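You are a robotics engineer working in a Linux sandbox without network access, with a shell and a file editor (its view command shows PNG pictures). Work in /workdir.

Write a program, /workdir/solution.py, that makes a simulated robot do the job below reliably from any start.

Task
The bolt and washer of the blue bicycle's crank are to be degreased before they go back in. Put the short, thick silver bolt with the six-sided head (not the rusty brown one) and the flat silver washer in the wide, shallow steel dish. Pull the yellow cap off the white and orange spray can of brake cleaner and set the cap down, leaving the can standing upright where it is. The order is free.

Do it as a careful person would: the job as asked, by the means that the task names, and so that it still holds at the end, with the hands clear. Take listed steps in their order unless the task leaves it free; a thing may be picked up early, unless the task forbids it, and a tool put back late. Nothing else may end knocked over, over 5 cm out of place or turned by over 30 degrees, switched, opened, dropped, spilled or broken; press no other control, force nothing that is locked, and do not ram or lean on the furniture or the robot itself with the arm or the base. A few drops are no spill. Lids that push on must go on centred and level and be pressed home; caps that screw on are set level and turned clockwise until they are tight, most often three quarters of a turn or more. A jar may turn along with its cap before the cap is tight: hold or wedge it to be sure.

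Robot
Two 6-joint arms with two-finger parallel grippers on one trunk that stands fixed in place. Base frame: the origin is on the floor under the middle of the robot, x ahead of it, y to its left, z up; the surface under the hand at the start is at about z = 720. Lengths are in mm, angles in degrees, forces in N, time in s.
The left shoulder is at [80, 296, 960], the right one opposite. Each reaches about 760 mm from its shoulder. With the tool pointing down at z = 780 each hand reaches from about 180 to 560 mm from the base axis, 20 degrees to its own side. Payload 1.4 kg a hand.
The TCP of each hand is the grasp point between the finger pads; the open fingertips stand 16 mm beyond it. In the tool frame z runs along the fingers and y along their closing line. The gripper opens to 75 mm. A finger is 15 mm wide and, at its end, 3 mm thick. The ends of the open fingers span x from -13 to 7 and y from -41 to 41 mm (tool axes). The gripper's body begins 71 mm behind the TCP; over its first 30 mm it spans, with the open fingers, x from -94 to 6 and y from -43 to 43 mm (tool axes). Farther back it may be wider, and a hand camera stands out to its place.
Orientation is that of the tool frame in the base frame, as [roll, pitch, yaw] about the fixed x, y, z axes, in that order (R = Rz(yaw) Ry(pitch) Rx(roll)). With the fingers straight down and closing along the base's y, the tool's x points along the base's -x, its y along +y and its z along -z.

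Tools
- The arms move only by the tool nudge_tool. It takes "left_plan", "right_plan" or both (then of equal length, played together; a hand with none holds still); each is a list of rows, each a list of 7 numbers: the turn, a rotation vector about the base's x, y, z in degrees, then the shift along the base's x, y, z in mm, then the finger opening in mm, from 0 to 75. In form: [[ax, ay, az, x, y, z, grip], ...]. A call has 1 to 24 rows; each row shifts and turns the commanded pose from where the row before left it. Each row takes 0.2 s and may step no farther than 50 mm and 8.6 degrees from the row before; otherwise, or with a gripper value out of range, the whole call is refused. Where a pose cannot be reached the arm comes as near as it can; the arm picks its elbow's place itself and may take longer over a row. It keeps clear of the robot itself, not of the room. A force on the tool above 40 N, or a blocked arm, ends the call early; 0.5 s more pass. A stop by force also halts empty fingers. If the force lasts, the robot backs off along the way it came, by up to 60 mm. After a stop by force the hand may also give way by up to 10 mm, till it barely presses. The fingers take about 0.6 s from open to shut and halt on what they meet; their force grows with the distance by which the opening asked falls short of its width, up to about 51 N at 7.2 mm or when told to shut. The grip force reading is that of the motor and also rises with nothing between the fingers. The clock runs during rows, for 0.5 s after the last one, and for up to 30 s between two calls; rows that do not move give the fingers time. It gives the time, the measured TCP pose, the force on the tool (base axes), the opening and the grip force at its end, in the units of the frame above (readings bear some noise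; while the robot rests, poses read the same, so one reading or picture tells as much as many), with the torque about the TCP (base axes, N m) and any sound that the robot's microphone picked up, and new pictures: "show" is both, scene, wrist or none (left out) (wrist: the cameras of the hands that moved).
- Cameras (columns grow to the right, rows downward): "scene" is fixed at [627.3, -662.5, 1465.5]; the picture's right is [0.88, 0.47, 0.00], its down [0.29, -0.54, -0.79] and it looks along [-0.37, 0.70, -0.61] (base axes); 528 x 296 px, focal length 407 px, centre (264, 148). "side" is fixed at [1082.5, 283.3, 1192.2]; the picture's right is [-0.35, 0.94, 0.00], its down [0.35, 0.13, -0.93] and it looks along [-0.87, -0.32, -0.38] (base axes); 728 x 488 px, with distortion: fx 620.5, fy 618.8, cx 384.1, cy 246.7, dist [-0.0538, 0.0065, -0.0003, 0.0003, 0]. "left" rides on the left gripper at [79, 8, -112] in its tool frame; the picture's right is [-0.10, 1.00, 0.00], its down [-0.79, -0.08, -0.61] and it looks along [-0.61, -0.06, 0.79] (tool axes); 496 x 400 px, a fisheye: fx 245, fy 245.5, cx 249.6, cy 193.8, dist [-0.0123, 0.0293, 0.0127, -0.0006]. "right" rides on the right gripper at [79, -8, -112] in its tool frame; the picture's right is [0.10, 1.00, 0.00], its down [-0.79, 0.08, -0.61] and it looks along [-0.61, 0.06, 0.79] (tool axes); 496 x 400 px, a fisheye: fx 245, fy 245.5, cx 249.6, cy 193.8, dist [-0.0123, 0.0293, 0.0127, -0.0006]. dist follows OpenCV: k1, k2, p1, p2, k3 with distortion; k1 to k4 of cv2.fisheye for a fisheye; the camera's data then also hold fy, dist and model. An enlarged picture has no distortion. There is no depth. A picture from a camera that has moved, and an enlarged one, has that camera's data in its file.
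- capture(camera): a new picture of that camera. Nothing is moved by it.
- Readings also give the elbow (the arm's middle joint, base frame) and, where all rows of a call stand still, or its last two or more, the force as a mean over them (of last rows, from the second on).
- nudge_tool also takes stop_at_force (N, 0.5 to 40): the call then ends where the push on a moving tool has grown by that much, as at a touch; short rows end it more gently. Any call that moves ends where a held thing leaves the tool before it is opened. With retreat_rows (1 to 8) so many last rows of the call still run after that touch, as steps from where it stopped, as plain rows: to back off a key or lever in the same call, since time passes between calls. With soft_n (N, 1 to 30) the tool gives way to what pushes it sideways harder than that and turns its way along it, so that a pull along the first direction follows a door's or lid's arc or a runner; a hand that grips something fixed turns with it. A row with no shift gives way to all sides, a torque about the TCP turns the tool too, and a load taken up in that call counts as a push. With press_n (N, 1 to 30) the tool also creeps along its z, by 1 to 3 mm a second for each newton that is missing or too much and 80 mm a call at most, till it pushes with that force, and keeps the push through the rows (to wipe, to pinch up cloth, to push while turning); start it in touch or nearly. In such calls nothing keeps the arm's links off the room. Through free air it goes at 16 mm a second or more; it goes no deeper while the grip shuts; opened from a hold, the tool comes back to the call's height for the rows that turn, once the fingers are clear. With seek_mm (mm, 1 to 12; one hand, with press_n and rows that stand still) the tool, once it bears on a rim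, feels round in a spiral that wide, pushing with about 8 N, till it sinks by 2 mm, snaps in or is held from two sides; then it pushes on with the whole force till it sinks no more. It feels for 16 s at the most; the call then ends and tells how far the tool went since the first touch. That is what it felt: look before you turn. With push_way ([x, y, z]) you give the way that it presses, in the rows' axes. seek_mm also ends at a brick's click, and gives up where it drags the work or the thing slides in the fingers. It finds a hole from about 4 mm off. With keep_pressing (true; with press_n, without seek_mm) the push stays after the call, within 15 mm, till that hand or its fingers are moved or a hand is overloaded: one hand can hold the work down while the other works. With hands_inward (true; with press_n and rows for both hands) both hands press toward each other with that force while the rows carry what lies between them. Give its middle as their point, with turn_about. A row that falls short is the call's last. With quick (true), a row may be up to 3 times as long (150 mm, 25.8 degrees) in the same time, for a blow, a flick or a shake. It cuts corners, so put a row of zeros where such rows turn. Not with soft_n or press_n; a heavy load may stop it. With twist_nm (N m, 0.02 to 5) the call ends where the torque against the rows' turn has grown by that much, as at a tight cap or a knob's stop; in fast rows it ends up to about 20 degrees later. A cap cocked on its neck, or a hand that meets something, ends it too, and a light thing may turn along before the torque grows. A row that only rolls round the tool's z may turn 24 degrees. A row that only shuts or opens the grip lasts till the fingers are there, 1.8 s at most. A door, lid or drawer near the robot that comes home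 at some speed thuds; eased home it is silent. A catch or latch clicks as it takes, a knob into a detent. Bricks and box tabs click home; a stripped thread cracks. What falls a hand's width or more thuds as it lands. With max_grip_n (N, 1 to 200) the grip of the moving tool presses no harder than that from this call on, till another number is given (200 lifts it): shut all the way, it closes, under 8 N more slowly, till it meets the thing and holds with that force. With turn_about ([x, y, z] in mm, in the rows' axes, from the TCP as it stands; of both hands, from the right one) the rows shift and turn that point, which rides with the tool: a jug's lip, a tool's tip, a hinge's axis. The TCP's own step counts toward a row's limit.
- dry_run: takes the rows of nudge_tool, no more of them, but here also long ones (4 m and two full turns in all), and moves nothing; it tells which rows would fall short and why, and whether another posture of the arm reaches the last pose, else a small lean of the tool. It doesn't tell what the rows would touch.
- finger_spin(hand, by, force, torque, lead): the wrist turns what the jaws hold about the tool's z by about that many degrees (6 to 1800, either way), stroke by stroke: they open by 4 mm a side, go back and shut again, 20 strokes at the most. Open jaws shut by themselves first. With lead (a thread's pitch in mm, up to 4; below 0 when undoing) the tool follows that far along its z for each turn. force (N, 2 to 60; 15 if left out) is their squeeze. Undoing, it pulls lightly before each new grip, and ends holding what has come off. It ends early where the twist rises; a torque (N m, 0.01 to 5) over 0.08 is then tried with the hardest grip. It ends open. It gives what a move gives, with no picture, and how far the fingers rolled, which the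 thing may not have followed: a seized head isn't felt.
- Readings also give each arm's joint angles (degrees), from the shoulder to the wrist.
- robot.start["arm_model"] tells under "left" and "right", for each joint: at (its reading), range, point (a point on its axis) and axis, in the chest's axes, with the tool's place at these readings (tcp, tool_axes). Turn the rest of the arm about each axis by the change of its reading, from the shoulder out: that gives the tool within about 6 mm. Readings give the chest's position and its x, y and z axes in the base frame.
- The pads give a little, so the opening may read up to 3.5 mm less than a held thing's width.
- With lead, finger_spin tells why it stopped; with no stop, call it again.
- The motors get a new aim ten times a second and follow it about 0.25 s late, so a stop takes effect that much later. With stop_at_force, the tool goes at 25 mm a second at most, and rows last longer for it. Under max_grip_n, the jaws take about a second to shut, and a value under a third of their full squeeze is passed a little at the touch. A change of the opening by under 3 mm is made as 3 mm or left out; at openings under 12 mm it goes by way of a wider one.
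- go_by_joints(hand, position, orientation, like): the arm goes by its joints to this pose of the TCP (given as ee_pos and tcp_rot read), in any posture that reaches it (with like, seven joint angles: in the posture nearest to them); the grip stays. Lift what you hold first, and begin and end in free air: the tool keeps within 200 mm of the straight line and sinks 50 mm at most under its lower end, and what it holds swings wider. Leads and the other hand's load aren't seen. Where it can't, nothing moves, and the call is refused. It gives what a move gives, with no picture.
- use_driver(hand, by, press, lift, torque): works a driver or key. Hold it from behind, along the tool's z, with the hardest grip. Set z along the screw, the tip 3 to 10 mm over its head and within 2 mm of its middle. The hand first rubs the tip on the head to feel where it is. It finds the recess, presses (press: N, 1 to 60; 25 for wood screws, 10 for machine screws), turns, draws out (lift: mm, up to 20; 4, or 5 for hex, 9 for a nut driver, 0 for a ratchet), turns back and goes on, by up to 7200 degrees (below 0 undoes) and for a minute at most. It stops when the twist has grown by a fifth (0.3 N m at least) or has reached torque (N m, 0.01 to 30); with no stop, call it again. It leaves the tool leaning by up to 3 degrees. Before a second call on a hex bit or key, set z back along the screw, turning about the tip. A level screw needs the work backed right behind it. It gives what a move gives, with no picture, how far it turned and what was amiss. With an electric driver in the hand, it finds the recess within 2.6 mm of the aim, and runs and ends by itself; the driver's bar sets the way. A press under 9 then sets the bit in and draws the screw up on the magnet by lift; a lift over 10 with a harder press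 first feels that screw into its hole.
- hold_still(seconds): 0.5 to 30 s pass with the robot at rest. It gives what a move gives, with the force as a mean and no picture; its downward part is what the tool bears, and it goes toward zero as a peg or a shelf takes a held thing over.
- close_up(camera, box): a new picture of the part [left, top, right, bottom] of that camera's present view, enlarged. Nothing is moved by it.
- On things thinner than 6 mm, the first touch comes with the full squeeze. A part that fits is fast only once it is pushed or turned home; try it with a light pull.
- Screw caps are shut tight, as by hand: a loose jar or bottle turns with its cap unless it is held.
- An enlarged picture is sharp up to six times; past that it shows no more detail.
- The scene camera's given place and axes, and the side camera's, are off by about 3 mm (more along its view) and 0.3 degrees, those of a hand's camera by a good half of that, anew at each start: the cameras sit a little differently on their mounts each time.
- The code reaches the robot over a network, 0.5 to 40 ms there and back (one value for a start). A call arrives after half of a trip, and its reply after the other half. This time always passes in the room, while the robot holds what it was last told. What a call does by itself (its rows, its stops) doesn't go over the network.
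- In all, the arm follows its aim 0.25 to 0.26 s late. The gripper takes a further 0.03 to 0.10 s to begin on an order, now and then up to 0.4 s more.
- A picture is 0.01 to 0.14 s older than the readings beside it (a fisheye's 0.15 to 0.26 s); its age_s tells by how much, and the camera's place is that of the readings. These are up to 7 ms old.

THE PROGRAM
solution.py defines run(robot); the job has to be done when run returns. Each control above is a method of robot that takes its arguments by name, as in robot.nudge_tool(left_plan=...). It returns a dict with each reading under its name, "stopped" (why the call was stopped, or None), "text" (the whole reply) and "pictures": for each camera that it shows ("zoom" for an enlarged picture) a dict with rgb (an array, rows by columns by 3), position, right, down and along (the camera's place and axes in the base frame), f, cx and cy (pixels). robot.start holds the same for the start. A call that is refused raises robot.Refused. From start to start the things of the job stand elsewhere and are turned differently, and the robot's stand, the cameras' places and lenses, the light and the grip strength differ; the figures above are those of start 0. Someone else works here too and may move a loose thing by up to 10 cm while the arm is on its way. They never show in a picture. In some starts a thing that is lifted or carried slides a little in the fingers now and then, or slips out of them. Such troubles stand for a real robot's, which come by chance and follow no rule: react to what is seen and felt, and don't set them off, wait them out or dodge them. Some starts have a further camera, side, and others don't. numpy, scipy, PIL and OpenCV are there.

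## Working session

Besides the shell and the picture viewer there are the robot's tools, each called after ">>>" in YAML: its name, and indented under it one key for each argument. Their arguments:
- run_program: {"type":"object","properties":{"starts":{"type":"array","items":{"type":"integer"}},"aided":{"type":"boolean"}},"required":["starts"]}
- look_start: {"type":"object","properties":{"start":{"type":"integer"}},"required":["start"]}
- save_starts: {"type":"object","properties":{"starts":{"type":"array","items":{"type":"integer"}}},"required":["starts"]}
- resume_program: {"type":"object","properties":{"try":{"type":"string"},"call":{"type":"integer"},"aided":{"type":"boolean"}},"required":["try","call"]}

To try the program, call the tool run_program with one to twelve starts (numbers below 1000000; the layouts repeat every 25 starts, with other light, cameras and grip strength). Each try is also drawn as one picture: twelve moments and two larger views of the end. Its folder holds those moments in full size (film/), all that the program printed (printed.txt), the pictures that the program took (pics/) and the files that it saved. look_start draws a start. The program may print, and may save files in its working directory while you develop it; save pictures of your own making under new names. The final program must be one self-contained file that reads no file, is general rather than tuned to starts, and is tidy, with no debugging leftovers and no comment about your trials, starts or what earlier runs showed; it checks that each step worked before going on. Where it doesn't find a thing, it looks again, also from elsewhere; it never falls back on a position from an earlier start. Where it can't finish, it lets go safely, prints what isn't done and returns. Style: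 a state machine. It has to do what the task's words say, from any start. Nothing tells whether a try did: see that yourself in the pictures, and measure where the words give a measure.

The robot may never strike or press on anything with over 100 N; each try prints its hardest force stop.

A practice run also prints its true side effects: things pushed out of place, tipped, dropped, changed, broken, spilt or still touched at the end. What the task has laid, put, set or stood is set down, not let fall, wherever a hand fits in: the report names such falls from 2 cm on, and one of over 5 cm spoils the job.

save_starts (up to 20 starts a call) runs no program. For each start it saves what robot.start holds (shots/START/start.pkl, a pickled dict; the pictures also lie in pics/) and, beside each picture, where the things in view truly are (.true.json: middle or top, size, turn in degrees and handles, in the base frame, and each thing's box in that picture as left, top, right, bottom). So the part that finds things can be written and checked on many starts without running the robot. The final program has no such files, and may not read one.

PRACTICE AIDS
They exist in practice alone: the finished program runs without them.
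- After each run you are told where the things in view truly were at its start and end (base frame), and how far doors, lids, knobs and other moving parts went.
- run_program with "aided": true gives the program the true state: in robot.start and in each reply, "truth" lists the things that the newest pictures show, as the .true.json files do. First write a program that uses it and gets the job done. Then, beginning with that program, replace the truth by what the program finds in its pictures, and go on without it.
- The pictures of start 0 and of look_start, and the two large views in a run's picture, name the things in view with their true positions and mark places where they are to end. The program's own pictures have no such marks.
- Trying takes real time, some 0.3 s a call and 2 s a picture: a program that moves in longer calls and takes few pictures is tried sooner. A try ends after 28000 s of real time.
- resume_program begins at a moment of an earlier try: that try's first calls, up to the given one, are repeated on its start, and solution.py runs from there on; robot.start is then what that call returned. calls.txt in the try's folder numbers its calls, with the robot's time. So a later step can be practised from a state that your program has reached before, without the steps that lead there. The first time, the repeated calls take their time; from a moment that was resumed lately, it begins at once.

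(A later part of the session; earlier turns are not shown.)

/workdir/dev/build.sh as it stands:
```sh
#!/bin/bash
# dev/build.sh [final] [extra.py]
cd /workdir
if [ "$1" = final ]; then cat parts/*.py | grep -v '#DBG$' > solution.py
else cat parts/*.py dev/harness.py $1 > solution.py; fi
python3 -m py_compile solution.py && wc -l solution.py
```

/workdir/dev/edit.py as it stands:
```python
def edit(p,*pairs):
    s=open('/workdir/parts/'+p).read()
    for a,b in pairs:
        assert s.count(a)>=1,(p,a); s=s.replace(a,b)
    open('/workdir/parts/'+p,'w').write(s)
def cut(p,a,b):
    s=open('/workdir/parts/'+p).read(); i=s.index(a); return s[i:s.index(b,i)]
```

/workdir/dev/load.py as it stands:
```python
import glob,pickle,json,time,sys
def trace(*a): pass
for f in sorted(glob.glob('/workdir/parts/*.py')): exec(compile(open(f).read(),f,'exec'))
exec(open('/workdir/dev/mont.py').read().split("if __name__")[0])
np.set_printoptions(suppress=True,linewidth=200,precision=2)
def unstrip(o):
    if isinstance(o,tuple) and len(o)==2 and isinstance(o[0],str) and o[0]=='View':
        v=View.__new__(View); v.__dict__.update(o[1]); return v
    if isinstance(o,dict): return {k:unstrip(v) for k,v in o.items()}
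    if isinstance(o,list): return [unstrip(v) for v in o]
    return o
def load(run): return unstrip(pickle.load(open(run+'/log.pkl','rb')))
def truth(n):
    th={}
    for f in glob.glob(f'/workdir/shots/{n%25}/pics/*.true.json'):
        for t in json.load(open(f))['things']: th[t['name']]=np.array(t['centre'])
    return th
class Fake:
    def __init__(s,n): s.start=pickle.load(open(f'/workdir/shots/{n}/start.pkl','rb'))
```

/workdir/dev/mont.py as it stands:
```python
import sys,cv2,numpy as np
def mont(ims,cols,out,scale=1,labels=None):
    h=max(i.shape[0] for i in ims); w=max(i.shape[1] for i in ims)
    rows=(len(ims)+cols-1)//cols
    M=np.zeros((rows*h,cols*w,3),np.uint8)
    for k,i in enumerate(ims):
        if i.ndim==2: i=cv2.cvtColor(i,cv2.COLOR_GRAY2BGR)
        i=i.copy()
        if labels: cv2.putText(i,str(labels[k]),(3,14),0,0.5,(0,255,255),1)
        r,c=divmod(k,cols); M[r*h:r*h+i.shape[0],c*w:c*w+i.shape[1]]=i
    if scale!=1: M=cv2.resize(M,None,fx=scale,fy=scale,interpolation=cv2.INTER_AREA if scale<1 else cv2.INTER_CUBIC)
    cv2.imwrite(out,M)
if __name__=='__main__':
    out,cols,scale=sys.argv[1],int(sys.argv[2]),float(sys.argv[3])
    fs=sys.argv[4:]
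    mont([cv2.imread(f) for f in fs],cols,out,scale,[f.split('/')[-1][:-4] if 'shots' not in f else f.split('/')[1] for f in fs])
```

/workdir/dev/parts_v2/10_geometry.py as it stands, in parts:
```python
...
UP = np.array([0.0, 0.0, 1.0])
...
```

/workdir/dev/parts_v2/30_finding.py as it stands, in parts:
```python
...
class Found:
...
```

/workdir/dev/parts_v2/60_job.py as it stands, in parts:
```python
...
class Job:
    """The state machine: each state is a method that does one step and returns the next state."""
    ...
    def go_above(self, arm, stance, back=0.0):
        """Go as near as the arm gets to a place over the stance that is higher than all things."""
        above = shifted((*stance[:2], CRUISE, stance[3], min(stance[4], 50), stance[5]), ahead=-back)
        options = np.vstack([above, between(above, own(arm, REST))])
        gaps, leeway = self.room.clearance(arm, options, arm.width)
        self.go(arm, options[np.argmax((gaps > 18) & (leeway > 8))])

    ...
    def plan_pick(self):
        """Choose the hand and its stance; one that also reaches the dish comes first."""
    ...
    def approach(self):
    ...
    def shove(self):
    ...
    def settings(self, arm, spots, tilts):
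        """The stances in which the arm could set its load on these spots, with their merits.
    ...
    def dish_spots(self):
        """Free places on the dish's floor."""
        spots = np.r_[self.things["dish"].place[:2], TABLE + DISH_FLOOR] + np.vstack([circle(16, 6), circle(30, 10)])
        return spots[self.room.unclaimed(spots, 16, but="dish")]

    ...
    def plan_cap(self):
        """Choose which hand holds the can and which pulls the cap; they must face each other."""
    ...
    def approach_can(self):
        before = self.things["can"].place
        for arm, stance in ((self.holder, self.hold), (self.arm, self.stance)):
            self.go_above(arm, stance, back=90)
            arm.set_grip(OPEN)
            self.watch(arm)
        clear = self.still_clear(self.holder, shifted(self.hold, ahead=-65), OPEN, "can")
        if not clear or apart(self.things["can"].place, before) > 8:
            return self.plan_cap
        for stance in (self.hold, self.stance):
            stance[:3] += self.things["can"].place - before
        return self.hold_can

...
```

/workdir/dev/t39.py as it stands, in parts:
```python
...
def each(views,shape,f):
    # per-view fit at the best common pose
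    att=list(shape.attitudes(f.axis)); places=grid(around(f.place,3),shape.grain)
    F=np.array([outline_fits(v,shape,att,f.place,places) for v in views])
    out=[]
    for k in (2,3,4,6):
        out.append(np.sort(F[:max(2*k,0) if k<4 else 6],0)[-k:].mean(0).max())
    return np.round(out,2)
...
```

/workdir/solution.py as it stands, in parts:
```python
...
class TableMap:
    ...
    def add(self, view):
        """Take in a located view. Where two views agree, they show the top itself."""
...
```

>>> run_program:
  starts: [26,28,31,36,40,44]

```text
start 26: the program ran to its end; ended at 585 s after 630 calls; force stops 0; side effects: none; picture: runs/064_start26/film.png
truly, at the start (base frame, mm): crank bolt middle [336.0, -286.0, 732.0], turned -34.0 degrees; parts dish middle [479.0, 221.0, 741.0], turned 99.0 degrees; 22 mm washer middle [296.0, 190.0, 721.0], turned -43.0 degrees; brake cleaner can middle [489.0, -81.0, 801.0], turned -46.0 degrees; lid middle [489.0, -81.0, 873.0], turned -46.0 degrees; screwdriver middle [658.0, 160.0, 728.0], turned -152.0 degrees; pliers handle middle [627.0, -214.0, 725.0], turned to 0.0 degrees (shut 0.0, open 28.0); pliers handle middle [618.0, -270.0, 726.0], turned to 0.0 degrees (shut 0.0, open 28.0); 13 mm spanner middle [591.0, -340.0, 723.0], turned -177.0 degrees; black pliers middle [625.0, -225.0, 725.0], turned 10.0 degrees; red pliers middle [623.0, -292.0, 726.0], turned 2.0 degrees; open tin middle [280.0, -540.0, 757.0], turned -90.0 degrees
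truly, at the end (base frame, mm): crank bolt middle [492.0, 222.0, 745.0], turned 59.0 degrees; parts dish middle [479.0, 221.0, 741.0], turned 99.0 degrees; 22 mm washer middle [463.0, 221.0, 735.0], turned -70.0 degrees; brake cleaner can middle [488.0, -81.0, 801.0], turned -44.0 degrees; open tin middle [280.0, -540.0, 757.0], turned -90.0 degrees; pedal middle [363.0, -691.0, 730.0], turned -10.0 degrees; lid middle [388.0, -95.0, 743.0], turned 22.0 degrees; 13 mm spanner middle [591.0, -340.0, 723.0], turned -177.0 degrees; pedal platform middle [360.0, -704.0, 730.0], turned to 0.0 degrees (shut 0.0, open 360.0); red pliers middle [623.0, -292.0, 726.0], turned 2.0 degrees; pliers handle middle [618.0, -270.0, 726.0], turned to 0.0 degrees (shut 0.0, open 28.0); grease brush middle [338.0, 748.0, 726.0], turned -6.0 degrees
truly, parts that move: pliers handle turns from 0 (shut) to 28 (open) degrees: 0 at the start, 0 to 0 on the way, 0 at the end; pliers handle turns from 0 (shut) to 28 (open) degrees: 0 at the start, 0 to 0 on the way, 0 at the end; pedal platform turns from 0 (shut) to 360 (open) degrees: 0 at the start, 0 to 0 on the way, 0 at the end; pliers handle turns from 0 (shut) to 28 (open) degrees: 0 at the start, 0 to 0 on the way, 0 at the end
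INJECTED slip of washer at [293. 192. 768. -25.  -1.   0.]
carry: slip
INJECTED slip of bolt at [492. 153. 819. -18.  53.  -0.]
carry: slip
INJECTED slip of cap at [501. -81. 928.  97.  55.  -4.]
lift_cap: slip
peak MB 478 calls 630, robot time 585, real 1582, cpu 292

start 28: the program ran to its end; ended at 606 s after 642 calls; force stops 0; side effects: none; picture: runs/064_start28/film.png
truly, at the start (base frame, mm): crank bolt middle [489.0, -175.0, 732.0], turned 123.0 degrees; parts dish middle [436.0, 224.0, 741.0], turned 122.0 degrees; 22 mm washer middle [288.0, 2.0, 721.0], turned 147.0 degrees; brake cleaner can middle [486.0, 63.0, 801.0], turned 3.0 degrees; lid middle [486.0, 63.0, 873.0], turned 3.0 degrees; open tin middle [280.0, -540.0, 757.0], turned -90.0 degrees; pedal middle [363.0, -691.0, 730.0], turned -10.0 degrees; pedal platform middle [360.0, -704.0, 730.0], turned to 0.0 degrees (shut 0.0, open 360.0); screwdriver middle [658.0, 160.0, 728.0], turned -152.0 degrees; 13 mm spanner middle [591.0, -340.0, 723.0], turned -177.0 degrees
truly, at the end (base frame, mm): crank bolt middle [463.0, 218.0, 742.0], turned -100.0 degrees; parts dish middle [436.0, 224.0, 741.0], turned 123.0 degrees; 22 mm washer middle [418.0, 222.0, 735.0], turned -131.0 degrees; brake cleaner can middle [487.0, 64.0, 801.0], turned 4.0 degrees; open tin middle [280.0, -540.0, 757.0], turned -90.0 degrees; pedal middle [363.0, -691.0, 730.0], turned -10.0 degrees; 13 mm spanner middle [591.0, -340.0, 723.0], turned -177.0 degrees; pedal platform middle [360.0, -704.0, 730.0], turned to 0.0 degrees (shut 0.0, open 360.0); lid middle [381.0, 78.0, 743.0], turned 3.0 degrees; red pliers middle [623.0, -292.0, 726.0], turned 2.0 degrees; grease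 brush middle [338.0, 748.0, 726.0], turned -6.0 degrees; pliers handle middle [618.0, -270.0, 726.0], turned to 0.0 degrees (shut 0.0, open 28.0)
truly, parts that move: pedal platform turns from 0 (shut) to 360 (open) degrees: 0 at the start, 0 to 0 on the way, 0 at the end; pliers handle turns from 0 (shut) to 28 (open) degrees: 0 at the start, 0 to 0 on the way, 0 at the end; pliers handle turns from 0 (shut) to 28 (open) degrees: 0 at the start, 0 to 0 on the way, 0 at the end; pliers handle turns from 0 (shut) to 28 (open) degrees: 0 at the start, 0 to 0 on the way, 0 at the end
INJECTED slip of washer at [287.   7. 766. -52.   3.   0.]
carry: slip
INJECTED slip of bolt at [385.  49. 769. -26.  50.   0.]
carry: slip
INJECTED slip of cap at [492.  68. 907. -88.  53.   1.]
lift_cap: slip
peak MB 480 calls 642, robot time 606, real 1642, cpu 291

start 31: the program ran to its end; ended at 518 s after 536 calls; force stops 0; side effects: none; picture: runs/064_start31/film.png
truly, at the start (base frame, mm): crank bolt middle [393.0, -171.0, 732.0], turned 53.0 degrees; parts dish middle [535.0, 141.0, 741.0], turned 65.0 degrees; 22 mm washer middle [371.0, 121.0, 721.0], turned 101.0 degrees; brake cleaner can middle [477.0, -28.0, 801.0], turned -98.0 degrees; lid middle [477.0, -28.0, 873.0], turned -98.0 degrees; open tin middle [380.0, -540.0, 757.0], turned -90.0 degrees; pedal middle [463.0, -691.0, 730.0], turned -10.0 degrees; pedal platform middle [460.0, -704.0, 730.0], turned to 0.0 degrees (shut 0.0, open 360.0)
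truly, at the end (base frame, mm): crank bolt middle [556.0, 139.0, 746.0], turned 111.0 degrees; parts dish middle [535.0, 141.0, 741.0], turned 65.0 degrees; 22 mm washer middle [520.0, 142.0, 735.0], turned 102.0 degrees; brake cleaner can middle [477.0, -28.0, 801.0], turned -99.0 degrees; open tin middle [380.0, -540.0, 757.0], turned -90.0 degrees; pedal middle [463.0, -691.0, 730.0], turned -10.0 degrees; lid middle [405.0, -88.0, 743.0], turned -100.0 degrees; pedal platform middle [460.0, -704.0, 730.0], turned to 0.0 degrees (shut 0.0, open 360.0)
truly, parts that move: pedal platform turns from 0 (shut) to 360 (open) degrees: 0 at the start, 0 to 0 on the way, 0 at the end; pliers handle turns from 0 (shut) to 28 (open) degrees: 0 at the start, 0 to 0 on the way, 0 at the end; pliers handle turns from 0 (shut) to 28 (open) degrees: 0 at the start, 0 to 0 on the way, 0 at the end; pliers handle turns from 0 (shut) to 28 (open) degrees: 0 at the start, 0 to 0 on the way, 0 at the end
INJECTED slip of bolt at [ 389. -155.  769.  -54.   27.    0.]
carry: slip
INJECTED slip of cap at [488. -21. 920. -97.  54.   3.]
lift_cap: slip
peak MB 429 calls 536, robot time 518, real 1332, cpu 248

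start 36: the program ran to its end; ended at 595 s after 643 calls; force stops 0; side effects: none; picture: runs/064_start36/film.png
truly, at the start (base frame, mm): crank bolt middle [421.0, -242.0, 732.0], turned -158.0 degrees; parts dish middle [526.0, 300.0, 741.0], turned 74.0 degrees; 22 mm washer middle [470.0, 162.0, 721.0], turned 14.0 degrees; brake cleaner can middle [557.0, -55.0, 801.0], turned -164.0 degrees; open tin middle [330.0, -490.0, 757.0], turned -90.0 degrees; lid middle [557.0, -55.0, 873.0], turned -164.0 degrees; pedal middle [413.0, -641.0, 730.0], turned -10.0 degrees; pedal platform middle [410.0, -654.0, 730.0], turned to 0.0 degrees (shut 0.0, open 360.0)
truly, at the end (base frame, mm): crank bolt middle [561.0, 298.0, 742.0], turned -136.0 degrees; parts dish middle [526.0, 300.0, 741.0], turned 74.0 degrees; 22 mm washer middle [512.0, 301.0, 735.0], turned 0.0 degrees; brake cleaner can middle [556.0, -54.0, 801.0], turned -165.0 degrees; open tin middle [330.0, -490.0, 757.0], turned -90.0 degrees; pedal middle [413.0, -641.0, 730.0], turned -10.0 degrees; pedal platform middle [410.0, -654.0, 730.0], turned to 0.0 degrees (shut 0.0, open 360.0); lid middle [467.0, -97.0, 743.0], turned -157.0 degrees; 13 mm spanner middle [641.0, -290.0, 723.0], turned -177.0 degrees
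truly, parts that move: pedal platform turns from 0 (shut) to 360 (open) degrees: 0 at the start, 0 to 0 on the way, 0 at the end; pliers handle turns from 0 (shut) to 28 (open) degrees: 0 at the start, 0 to 0 on the way, 0 at the end; pliers handle turns from 0 (shut) to 28 (open) degrees: 0 at the start, 0 to 0 on the way, 0 at the end; pliers handle turns from 0 (shut) to 28 (open) degrees: 0 at the start, 0 to 0 on the way, 0 at the end
INJECTED slip of washer at [487. 280. 811. -11.   2.   0.]
carry: slip
INJECTED slip of bolt at [483. 142. 805. -12.  41.   0.]
carry: slip
INJECTED slip of cap at [565. -53. 930.  78.  55.  -4.]
lift_cap: slip
peak MB 482 calls 643, robot time 595, real 1617, cpu 301

start 40: the program ran to its end; ended at 690 s after 724 calls; force stops 0; side effects: none; picture: runs/064_start40/film.png
truly, at the start (base frame, mm): crank bolt middle [433.0, -260.0, 732.0], turned -180.0 degrees; parts dish middle [426.0, 252.0, 741.0], turned -117.0 degrees; 22 mm washer middle [282.0, 104.0, 721.0], turned -33.0 degrees; brake cleaner can middle [502.0, -123.0, 801.0], turned -11.0 degrees; open tin middle [280.0, -590.0, 757.0], turned -90.0 degrees; lid middle [502.0, -123.0, 873.0], turned -11.0 degrees; pedal middle [363.0, -741.0, 730.0], turned -10.0 degrees; screwdriver middle [658.0, 110.0, 728.0], turned -152.0 degrees; pedal platform middle [360.0, -754.0, 730.0], turned to 0.0 degrees (shut 0.0, open 360.0)
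truly, at the end (base frame, mm): crank bolt middle [442.0, 253.0, 746.0], turned -164.0 degrees; parts dish middle [426.0, 252.0, 741.0], turned -116.0 degrees; 22 mm washer middle [408.0, 251.0, 735.0], turned 53.0 degrees; brake cleaner can middle [501.0, -123.0, 801.0], turned -9.0 degrees; open tin middle [280.0, -590.0, 757.0], turned -90.0 degrees; 13 mm spanner middle [591.0, -390.0, 723.0], turned -177.0 degrees; lid middle [407.0, -100.0, 743.0], turned 59.0 degrees; grease brush middle [338.0, 698.0, 726.0], turned -6.0 degrees; red pliers middle [622.0, -342.0, 726.0], turned 2.0 degrees; pliers handle middle [618.0, -320.0, 726.0], turned to 0.0 degrees (shut 0.0, open 28.0); pedal middle [363.0, -741.0, 730.0], turned -10.0 degrees; pedal platform middle [360.0, -754.0, 730.0], turned to 0.0 degrees (shut 0.0, open 360.0); black pliers middle [625.0, -275.0, 725.0], turned 10.0 degrees; pliers handle middle [627.0, -264.0, 725.0], turned to 0.0 degrees (shut 0.0, open 28.0)
truly, parts that move: pedal platform turns from 0 (shut) to 360 (open) degrees: 0 at the start, 0 to 0 on the way, 0 at the end; pliers handle turns from 0 (shut) to 28 (open) degrees: 0 at the start, 0 to 0 on the way, 0 at the end; pliers handle turns from 0 (shut) to 28 (open) degrees: 0 at the start, 0 to 0 on the way, 0 at the end; pliers handle turns from 0 (shut) to 28 (open) degrees: 0 at the start, 0 to 0 on the way, 0 at the end; twist shifter turns from 0 (shut) to 100 (open) degrees: 0 at the start, 0 to 0 on the way, 0 at the end; bell lever turns from 0 (shut) to 35 (open) degrees: -0 at the start, -0 to -0 on the way, -0 at the end
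INJECTED slip of washer at [276. 109. 766. -41.  -1.   0.]
carry: slip
approach: the bolt is not where it was
INJECTED slip of bolt at [394. -72. 772.  53.  49.   1.]
carry: slip
INJECTED slip of cap at [ 511. -122.  923.   89.   54.   -4.]
lift_cap: slip
peak MB 552 calls 724, robot time 690, real 1691, cpu 316

start 44: the program ran to its end; ended at 641 s after 699 calls; force stops 0; side effects: none; picture: runs/064_start44/film.png
truly, at the start (base frame, mm): crank bolt middle [368.0, -225.0, 732.0], turned 88.0 degrees; parts dish middle [538.0, 224.0, 741.0], turned 121.0 degrees; 22 mm washer middle [562.0, 56.0, 721.0], turned -1.0 degrees; brake cleaner can middle [459.0, -43.0, 801.0], turned 17.0 degrees; lid middle [459.0, -43.0, 873.0], turned 17.0 degrees
truly, at the end (base frame, mm): crank bolt middle [535.0, 217.0, 742.0], turned 89.0 degrees; parts dish middle [538.0, 224.0, 741.0], turned 121.0 degrees; 22 mm washer middle [558.0, 225.0, 735.0], turned -10.0 degrees; brake cleaner can middle [459.0, -42.0, 801.0], turned 17.0 degrees; open tin middle [380.0, -540.0, 757.0], turned -90.0 degrees; lid middle [356.0, -82.0, 743.0], turned 19.0 degrees; pedal middle [463.0, -691.0, 730.0], turned -10.0 degrees; pedal platform middle [460.0, -704.0, 730.0], turned to 0.0 degrees (shut 0.0, open 360.0)
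truly, parts that move: pliers handle turns from 0 (shut) to 28 (open) degrees: 0 at the start, 0 to 0 on the way, 0 at the end; pliers handle turns from 0 (shut) to 28 (open) degrees: 0 at the start, 0 to 0 on the way, 0 at the end; pedal platform turns from 0 (shut) to 360 (open) degrees: 0 at the start, 0 to 0 on the way, 0 at the end; pliers handle turns from 0 (shut) to 28 (open) degrees: 0 at the start, 0 to 0 on the way, 0 at the end
pinch: the fingers missed the washer
INJECTED slip of bolt at [346. -22. 783. -53.  38.   0.]
carry: slip
approach_can: a move was stopped: a pose is out of reach
INJECTED slip of cap at [475. -53. 947. -99.  57.   5.]
lift_cap: slip
peak MB 522 calls 699, robot time 641, real 1673, cpu 308
```

```bash
cd /workdir && grep -n -B16 -A2 "TROUBLE the fingers missed" runs/064_start44/trace.txt | cut -c1-190; grep -n -B10 -A3 "TROUBLE a move was stopped" runs/064_start44/trace.txt | cut -c1-420; python3 dev/pinchstats.py 061 washer all | awk '$1>=12 || $1=="tilt"'
```

```text
102-[114 93] creep left [ 1.78 -0.67  0.37] [ 0.15 -0.06 -0.09]
103-[115 94]    nudge left 2 [556.4  56.4 734.8] F [-6.8  2.6  2.3] w 37.90 g 0.10 
104-[115 94] creep left [ 1.59 -0.98  0.57] [ 0.15 -0.06 -0.19]
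105-[116 95]    nudge left 2 [556.5  56.7 734.8] F [-13.2   6.1   5.4] w 37.90 g 0.00 
106-[116 95] creep left [ 1.48 -1.28  0.62] [-0.1  -0.5  -0.24]
107-[117 96]    nudge left 2 [556.5  55.9 734.6] F [-8.7  4.7  5.3] w 37.90 g 0.00 
108-[117 96] creep left [ 1.47 -0.47  0.83] [-0.1  -0.5  -0.14]
109-[118 97]    nudge left 3 [556.4  56.6 734.8] F [-0.6  0.8  4.1] w 37.90 g 0.10 
110-[118 97] landed [-1.57  1.17 -0.64  0.24 -0.81  0.01]
111-[119 97] locate left True [560.12  56.96 736.98] [-0.26 -1.    0.44] [-0.09 -0.12 -0.09]
112-[119 97] STATE pinch
113-[119 97] down [-1.83  0.17 -0.2   0.14 -0.67 -0.02]
114-[120 99]    nudge left 3 [556.5  56.6 734.9] F [ 3.6 -1.5  2.9] w 26.20 g 0.60 
115-[121 100]    nudge left 3 [556.5  56.3 734.9] F [ 4.6 -1.4  2.2] w 19.00 g 1.00 
116-[122 101]    nudge left 3 [556.4  56.6 735. ] F [ 4.3 -1.5  2.5] w 16.30 g 2.10 
117-[123 102]    nudge left 3 [556.7  56.5 736.4] F [ 2.5 -1.3  3.5] w 0.00 g 42.50 
118:[123 102] TROUBLE the fingers missed the washer
119-[123 102] STATE recover
120-[124 104]    nudge left 4 [556.7  56.4 736.4] F [ 3.1 -1.1  2.8] w 0.00 g 42.60 
536-[429 378] track can <[460.2 -44.4 808. ] fit 0.78> 1.00
537-[429 378] track dish <[539. 224. 762.] fit 0.67> 1.62
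538-[431 378] sight bolt <[531.1 211.7 742.1][-0.54 -0.75  0.37] fit 0.73> [-1.25 -0.35  7.78] 2
539-[431 378] STATE choose
540-[431 378] STATE plan_cap
541-[431 378] option left 294.91 [459.05 -33.46 822.   -84.    79.     0.  ] [460.53 -53.9  894.26  92.    50.     0.  ]
542-[431 378] option right 294.79 [458.29 -55.23 822.    80.    79.     0.  ] [461.19 -34.95 894.26 -96.    50.     0.  ]
543-[431 378] STATE approach_can
544-[431 378] route left 18 0 [[290.0, 401.0, 986.0, 0.0, 5.0, 0.0], [383.0, 199.0, 962.0, -49.0, 31.0, 0.0]]
545-[432 412]    nudge left 12 [376.3 208.5 961.5] F [-3.   1.7  0. ] w 37.90 g 0.10  left hand out of reach, approached as far as the arm can: row 11 (row 11: the arm would meet the other arm; short by 5.0 mm and 1.0 degrees)
546:[432 412] TROUBLE a move was stopped: a pose is out of reach
547-[432 412] STATE recover
548-[433 413]    nudge right 4 [514.6 229.8 833. ] F [ 3.3  4.3 -0.8] w 37.00 g 0.10 
549-[434 414]    nudge left 2 [376.3 208.5 961.5] F [-1.9  1.3  1.1] w 37.90 g 0.10 
tilt 0.0 ok 7 bad 2
tilt 4.0 ok 13 bad 2
tilt 8.0 ok 3 bad 0
tilt 12.0 ok 4 bad 0
tilt 28.0 ok 1 bad 1
tilt 32.0 ok 1 bad 0
tilt 36.0 ok 1 bad 0
12.0 061_start221 left -0.2 -0.1 -0.7 -0.3 0.1 0.0 26.00 17.80 
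12.0 063_start233 left -0.7 -0.6 -0.4 0.5 -0.7 0.0 26.00 17.90 
12.0 064_start31 left 0.9 -0.1 -1.2 0.5 0.0 0.0 26.00 17.80 
12.0 064_start36 left -0.6 0.2 1.3 0.2 -0.7 0.0 26.00 18.10 
28.0 061_start219 left -0.2 -0.4 -0.7 0.0 0.2 0.0 26.20 17.90 
28.0 064_start44 left -1.7 -0.6 -0.2 -0.7 -0.0 0.0 26.20 0.00 the fingers missed the washer
32.0 064_start44 left 0.0 -0.1 0.0 0.1 0.2 0.0 25.90 17.80 
36.0 062_start230 left 0.7 0.0 -0.1 0.0 -0.0 0.0 25.90 17.80 
```

```bash
cd /workdir && cat > /tmp/ed.py <<'EOF'
exec(open('dev/edit.py').read())
edit('60_job.py',
('''        before = self.things["can"].place
        for arm, stance in ((self.holder, self.hold), (self.arm, self.stance)):
            self.go_above(arm, stance, back=90)
''','''        """Bring both hands near the can, first the one that is farther over on the other's side."""
        before = self.things["can"].place
        for arm in sorted(self.rig.arms, key=lambda arm: arm.side * arm.stance[1]):
            self.go_above(arm, self.hold if arm is self.holder else self.stance, back=90)
'''))
EOF
python3 /tmp/ed.py; cat > dev/mc.py <<'EOF'
exec(open('dev/load.py').read())
def trace(*a): pass
def keep(*a,**k): pass
rng=np.random.default_rng(int(sys.argv[1])); bad=0
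for k in range(int(sys.argv[2])):
    n=rng.integers(25); J=Job(Fake(n)); dx=rng.choice([0,50,100]); dy=rng.choice([-50,0,50])
    while True:
        can=rng.uniform((400,-90),(590,100))+(dx,dy); dish=rng.uniform((320,150),(480,310))+(dx,dy)
        w=rng.uniform((230,-10),(490,200))+(dx,dy); b=rng.uniform((310,-300),(500,-70))+(dx,dy)
        d=lambda p,q:np.linalg.norm(p-q)
        if d(can,dish)>130 and d(w,dish)>110 and d(w,can)>75 and d(b,can)>72: break
    J.things.update(can=Found(np.r_[can,808],UP,1.),dish=Found(np.r_[dish,762],UP,1.),washer=Found(np.r_[w,721],UP,1.),bolt=Found(np.r_[b,735.5],UP,1.))
    out=[]
    for task in ('washer','bolt'):
        J.task=task
        if J.plan_pick()!=J.approach: out.append(task+' no pinch'); continue
        if task=='washer' and J.stance[4]>12: pass
        ok=[np.isfinite(J.settings(a,J.dish_spots(),range(0,51,5))[1]).any() for a in J.rig.arms]
        if not any(ok): out.append('dish unreachable')
    J.task='cap'; del J.things['washer'],J.things['bolt']
    try: J.plan_cap()
    except Trouble: out.append('no cap plan')
    if out: bad+=1; print(n,'can',can.round(),'dish',dish.round(),'w',w.round(),'b',b.round(),out,flush=True)
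print('bad',bad)
EOF
(python3 dev/mc.py 1 80 > /tmp/mc1 2>&1 &  python3 dev/mc.py 2 80 > /tmp/mc2 2>&1; wait); cat /tmp/mc1 /tmp/mc2
```

```text
bad 0
15 can [ 679. -132.] dish [533. 223.] w [471. -40.] b [ 564. -276.] ['no cap plan']
bad 1
```

```bash
cd /workdir && dev/build.sh final && awk 'length>120' solution.py; grep -n "trace\|DBG\|keep(\|open(\|pickle\|truth" solution.py; python3 - <<'EOF'
import ast,re
src=open('solution.py').read(); tree=ast.parse(src)
names=set()
for n in ast.walk(tree):
    if isinstance(n,(ast.FunctionDef,ast.ClassDef)): names.add(n.name)
    if isinstance(n,ast.Name) and isinstance(n.ctx,ast.Store): names.add(n.id)
    if isinstance(n,ast.Attribute) and isinstance(n.ctx,ast.Store): names.add(n.attr)
    if isinstance(n,ast.alias): names.add(n.asname or n.name)
print([k for k in names if len(re.findall(r'\b'+re.escape(k)+r'\b',src))<2])
for f in ast.walk(tree):
    if isinstance(f,ast.FunctionDef):
        st={n.id for n in ast.walk(f) if isinstance(n,ast.Name) and isinstance(n.ctx,ast.Store)}|{a.arg for a in f.args.args}
        ld={n.id for n in ast.walk(f) if isinstance(n,ast.Name) and isinstance(n.ctx,ast.Load)}
        u=st-ld-{'_','self'}
        if u: print(f.name,u)
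EOF
sed -n '/^# -* the job/,/def calibrate/p' solution.py | head -75; sed -n '/states: picking/,/states: carrying/p' solution.py
```

```text
1889 solution.py
[]
# ---------------------------------------------------------------------------------- the job

LOOKOUTS = ((300, 300, 965, 0, 10, 0), (330, 150, 965, -20, 15, 0), (450, 220, 965, -10, 30, 0))
FURTHER_LOOKOUTS = ((540, 170, 965, -60, 40, 0), (400, 380, 965, 15, 20, 0), (250, 170, 965, -40, 0, 0))
REST = (290, 400, 985, 0, 5, 0)
CRUISE = TABLE + 225
NEWS = 0.4
SHUTTING = (26.0, 21.0, 17.0, 0.0)
SHOVE, SHOVES = 50.0, {"washer": (0.0, 0.0), "bolt": (22.0, 5.0)}
HOLD_HEIGHT, HOLD_TILT, HOLD_BACK = 102.0, 79.0, 11.0
PULL_HEIGHT, PULL_BACK, MOST_SKEW = 159.0, 3.5, 44.0
PULLS, MOST_LEAD, LIFT = (4, 6, 8, 10, 12, 14, 16, 18, 6, 18, 6, 20), 88.0, 68.0
TASKS = {"washer": "the washer is not set down in the dish", "bolt": "the bolt is not set down in the dish",
         "cap": "the cap is not off the can and set down"}
MOST_TRIES, MOST_STEPS = 7, 250


@dataclass(frozen=True)
class Grasp:
    """How a thing is pinched.

    The fingers come down with this opening till their lowest depth mm flank the point that lies
    so far below its middle, or fall short of that by slack at most. Up to sure_tilt they hold it
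    by more than a corner, and shut on it they stand between the two widths.
    """
    opening: float
    below: float
    depth: float
    slack: float
    sure_tilt: float
    widths: tuple


GRASPS = {"washer": Grasp(38.0, 1.0, 2.0, 1.5, 12.0, (0.7, 27.0)),
          "bolt": Grasp(38.0, 7.0, 9.0, 8.0, 90.0, (4.5, 27.0)),
          "cap": Grasp(OPEN, 12.0, 20.0, 0.0, 90.0, (55.0, 70.0))}


def own(arm, stance):
    """A stance of the left arm, mirrored for the right one."""
    return np.array(stance, float) * (1, arm.side, 1, arm.side, 1, arm.side)


def fan(arm, point, turns, tilts, leans=(0,)):
    """All these angles of a stance; turns count from the way in which the arm reaches out to the point."""
    bearing = np.degrees(np.arctan2(*(point[:2] - arm.model.base)[::-1]))
    return np.array(list(itertools.product(turns, tilts, leans)), float) + (bearing, 0, 0)


class Job:
    """The state machine: each state is a method that does one step and returns the next state."""

    def __init__(self, robot):
        self.rig = Rig(robot)
        self.room = Room(self.rig)
        self.things, self.last_seen = self.room.things, {}
        self.done, self.fallen, self.unsure, self.tries = set(), set(), [], dict.fromkeys(TASKS, 0)
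        self.task, self.arm, self.holder = "washer", self.rig.left, self.rig.right
        self.stance = self.hold = self.tilt = self.way = None
        self.opening, self.landings = OPEN, 0

    @property
    def grasp(self):
        return GRASPS[self.task]

    def run(self):
        state = self.calibrate
        for step in range(MOST_STEPS + 3):
            try:
                state = (state if step < MOST_STEPS else self.finish)()
            except (Trouble, self.rig.robot.Refused, *BAD_DATA) as trouble:
                print(f"{state.__name__}: {trouble}")
                state = self.recover
            if state is None:
                break
    # ------------------------------------------------------------------ states: picking a thing up

    def pinches(self, arm, thing):
        """The stances in which the arm could pinch the task's thing, with their merits.

        Leaning fingers cannot get as low as upright ones, and squeeze out what they grip too high.
        """
        grasp, leans = self.grasp, (0, -10, 10, -20, 20) if self.task == "bolt" else (0,)
        angles = fan(arm, thing.place, range(-90, 91, 10), range(0, 52, 4), leans)
        stances = pinching(thing.place - grasp.below * UP, angles, grasp.depth)
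        too_low = TABLE + self.room.floor(thing.place) - arm.lowest(stances, grasp.opening)
        raised = too_low.clip(min=0) * (angles[:, 2] != 0)
        stances, raised = shifted(stances, up=raised)[raised < 3], raised[raised < 3]
        gaps = self.room.clearance(arm, stances, grasp.opening, self.task, alone=True)[0]
        short = np.clip(LEAST_GAP + 0.5 - gaps, 0, grasp.slack)
        stances = shifted(stances, ahead=-short)
        merits = self.room.merit(arm, stances, grasp.opening, self.task, [(0, 32), (0, 100)])
        askew = np.maximum(abs(stance_pose(stances)[:, :2, 1] @ thing.axis[:2]) - 0.1, 0)
        merits -= 250 * askew + 10 * raised + 6 * short + abs(stances[:, 5]) + 25 * (stances[:, 4] > grasp.sure_tilt)
        return stances, merits - 0.012 * (self.level_tilt(stances) - 10) ** 2

    def level_tilt(self, stances):
        """The tilt at which the task's thing, pinched in these stances, would rest on a level top."""
        thing, heading = self.things[self.task], np.radians(stances[..., 3])
        if self.task != "cap" or not self.room.on_can(thing.place):
            return stances[..., 4]
        forward = thing.axis[0] * np.cos(heading) + thing.axis[1] * np.sin(heading)
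        return stances[..., 4] + np.degrees(np.arctan2(forward, thing.axis[2]))

    def plan_pick(self):
        """Choose the hand and its stance; one that also reaches the dish comes first."""
        options = []
        for arm in self.rig.arms:
            stances, merits = self.pinches(arm, self.things[self.task])
            if self.task != "cap":
                ends, end_merits = self.settings(arm, self.dish_spots(), range(0, 51, 5))
                change = abs(stances[:, 4, None] - ends[:, 4])
                merits += np.where(change <= 25, end_merits - 0.5 * change, -np.inf).max(1).clip(min=100)
            options.append((merits.max(), arm, stances[merits.argmax()]))
        merit, self.arm, self.stance = max(options, key=lambda option: option[0])
        self.opening = self.grasp.opening
        return self.approach if np.isfinite(merit) else self.plan_shove

    def shoves(self, arm, way):
        """The stances from which shut fingers could shove the task's part this way, with their merits.

        The fingertips start behind the bolt, or in the washer's hole.
        """
        place, (run_up, height) = self.things[self.task].place, SHOVES[self.task]
        angles = fan(arm, place, range(-90, 91, 15), range(0, 46, 15), (0, -18, 18, -36, 36))
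        stances = pinching(np.r_[place[:2], TABLE + self.room.floor(place) + height] - run_up * way, angles, 1.0)
        merits = [self.room.merit(arm, stances + np.r_[gone * way, 0, 0, 0], 0.0, self.task, [(0, 32), (0, 100)])
                  for gone in np.linspace(0, run_up + SHOVE, 4)]
        return stances, np.min(merits, 0) - 0.3 * abs(angles[:, 2])

    def plan_shove(self):
        """A part that lies too near the can or the dish to be pinched is shoved into the open."""
        thing, options = self.things[self.task], []
        for way in circle(1.0, 12) if self.task in SHOVES else ():
            shoved = replace(thing, place=thing.place + SHOVE * way)
            gain = max(self.pinches(arm, replace(shoved, axis=UP))[1].max() for arm in self.rig.arms)
            for arm in self.rig.arms:
                stances, merits = self.shoves(arm, way)
                options.append((merits.max() + max(gain, 0), arm, stances[merits.argmax()], way))
        options = [option for option in options if np.isfinite(option[0])]
        if not options:
            raise Trouble(f"no hand can get at the {self.task}")
        _, self.arm, self.stance, self.way = max(options, key=lambda option: option[0])
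        self.opening = 0.0
        return self.approach

    def approach(self):
        arm = self.arm
        self.rest(self.rig.other(arm))
        if arm.grip != self.opening or arm.stance[2] > CRUISE - 50 or apart(arm.stance, self.stance) > 80:
            self.go_above(arm, self.stance)
            arm.set_grip(self.opening)
            self.watch(arm)
            if not self.still_clear(arm, self.stance, arm.grip, self.task):
                return self.plan_pick
        for height in (100, 60 if self.task == "cap" else 32):
            self.go(arm, shifted(self.stance, up=height))
            if not self.aim():
                return self.plan_pick
        self.landings = 0
        return self.descend if self.opening else self.shove

    def shove(self):
        arm, (run_up, height) = self.arm, SHOVES[self.task]
        if arm.creep(self.stance, beyond=0.0 if height else 8.0):
            arm.press(3.0)
        self.stance[2] = arm.stance[2] - 0.5
        arm.creep(self.stance + np.r_[(run_up + SHOVE) * self.way, 0, 0, 0], self.way)
        return self.recover

    def descend(self):
        """Lower the open fingers about the thing; the washer needs them on the top and abreast of its middle."""
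        arm = self.arm
        arm.creep(shifted(self.stance, up=45 if self.task == "cap" else 14))
        if not self.aim():
            return self.plan_pick
        if arm.creep(self.stance, beyond=8.0 if self.task == "washer" else 0.0):
            arm.press(3.0)
        self.landings += 1
        if self.task == "washer" and self.landings < 4:
            self.rig.look(arm)
            if abs((arm.stance - self.stance)[:3] @ level_way(self.stance)) > 2.2:
                arm.move(shifted(self.stance, up=32), 8.0)
                return self.descend
        return self.pinch

    def pinch(self):
        """Shut the fingers by stages, lest they shoot a small thing away.

        The robot may take a thing that settles between them for lost; the width tells whether it is.
        """
        arm = self.arm
        for opening in SHUTTING:
            with contextlib.suppress(Trouble):
                arm.set_grip(opening)
        least, most = self.grasp.widths
        if not least < arm.width < most:
            raise Trouble(f"the fingers missed the {self.task}")
        self.tilt = self.level_tilt(self.stance)
        arm.take(LOOSE[self.task].points(self.things.pop(self.task)), stance_pose(self.stance))
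        if self.task == "cap":
            return self.lift_cap
        arm.move(shifted(self.stance, up=36), 8.0)
        return self.carry

    # ------------------------------------------------------------------ states: carrying and setting down
```

```bash
cd /workdir && cat > /tmp/ed.py <<'EOF'
exec(open('dev/edit.py').read())
edit('60_job.py',
('''    def approach(self):
''','''    def approach(self):
        """Come down over the stance by steps, and aim anew after each."""
'''),
('''    def shove(self):
''','''    def shove(self):
        """Push the part along the top; it then has to be found again."""
'''))
EOF
python3 /tmp/ed.py; dev/build.sh final && cp solution.py dev/final_v3.py && rm -rf dev/parts_v3 && cp -r parts dev/parts_v3 && awk 'length>120' solution.py; grep -n "#" solution.py | grep -v "# ----"; md5sum solution.py
```

```text
1891 solution.py
bf25a681470a81b996ce681f20554def  solution.py
```

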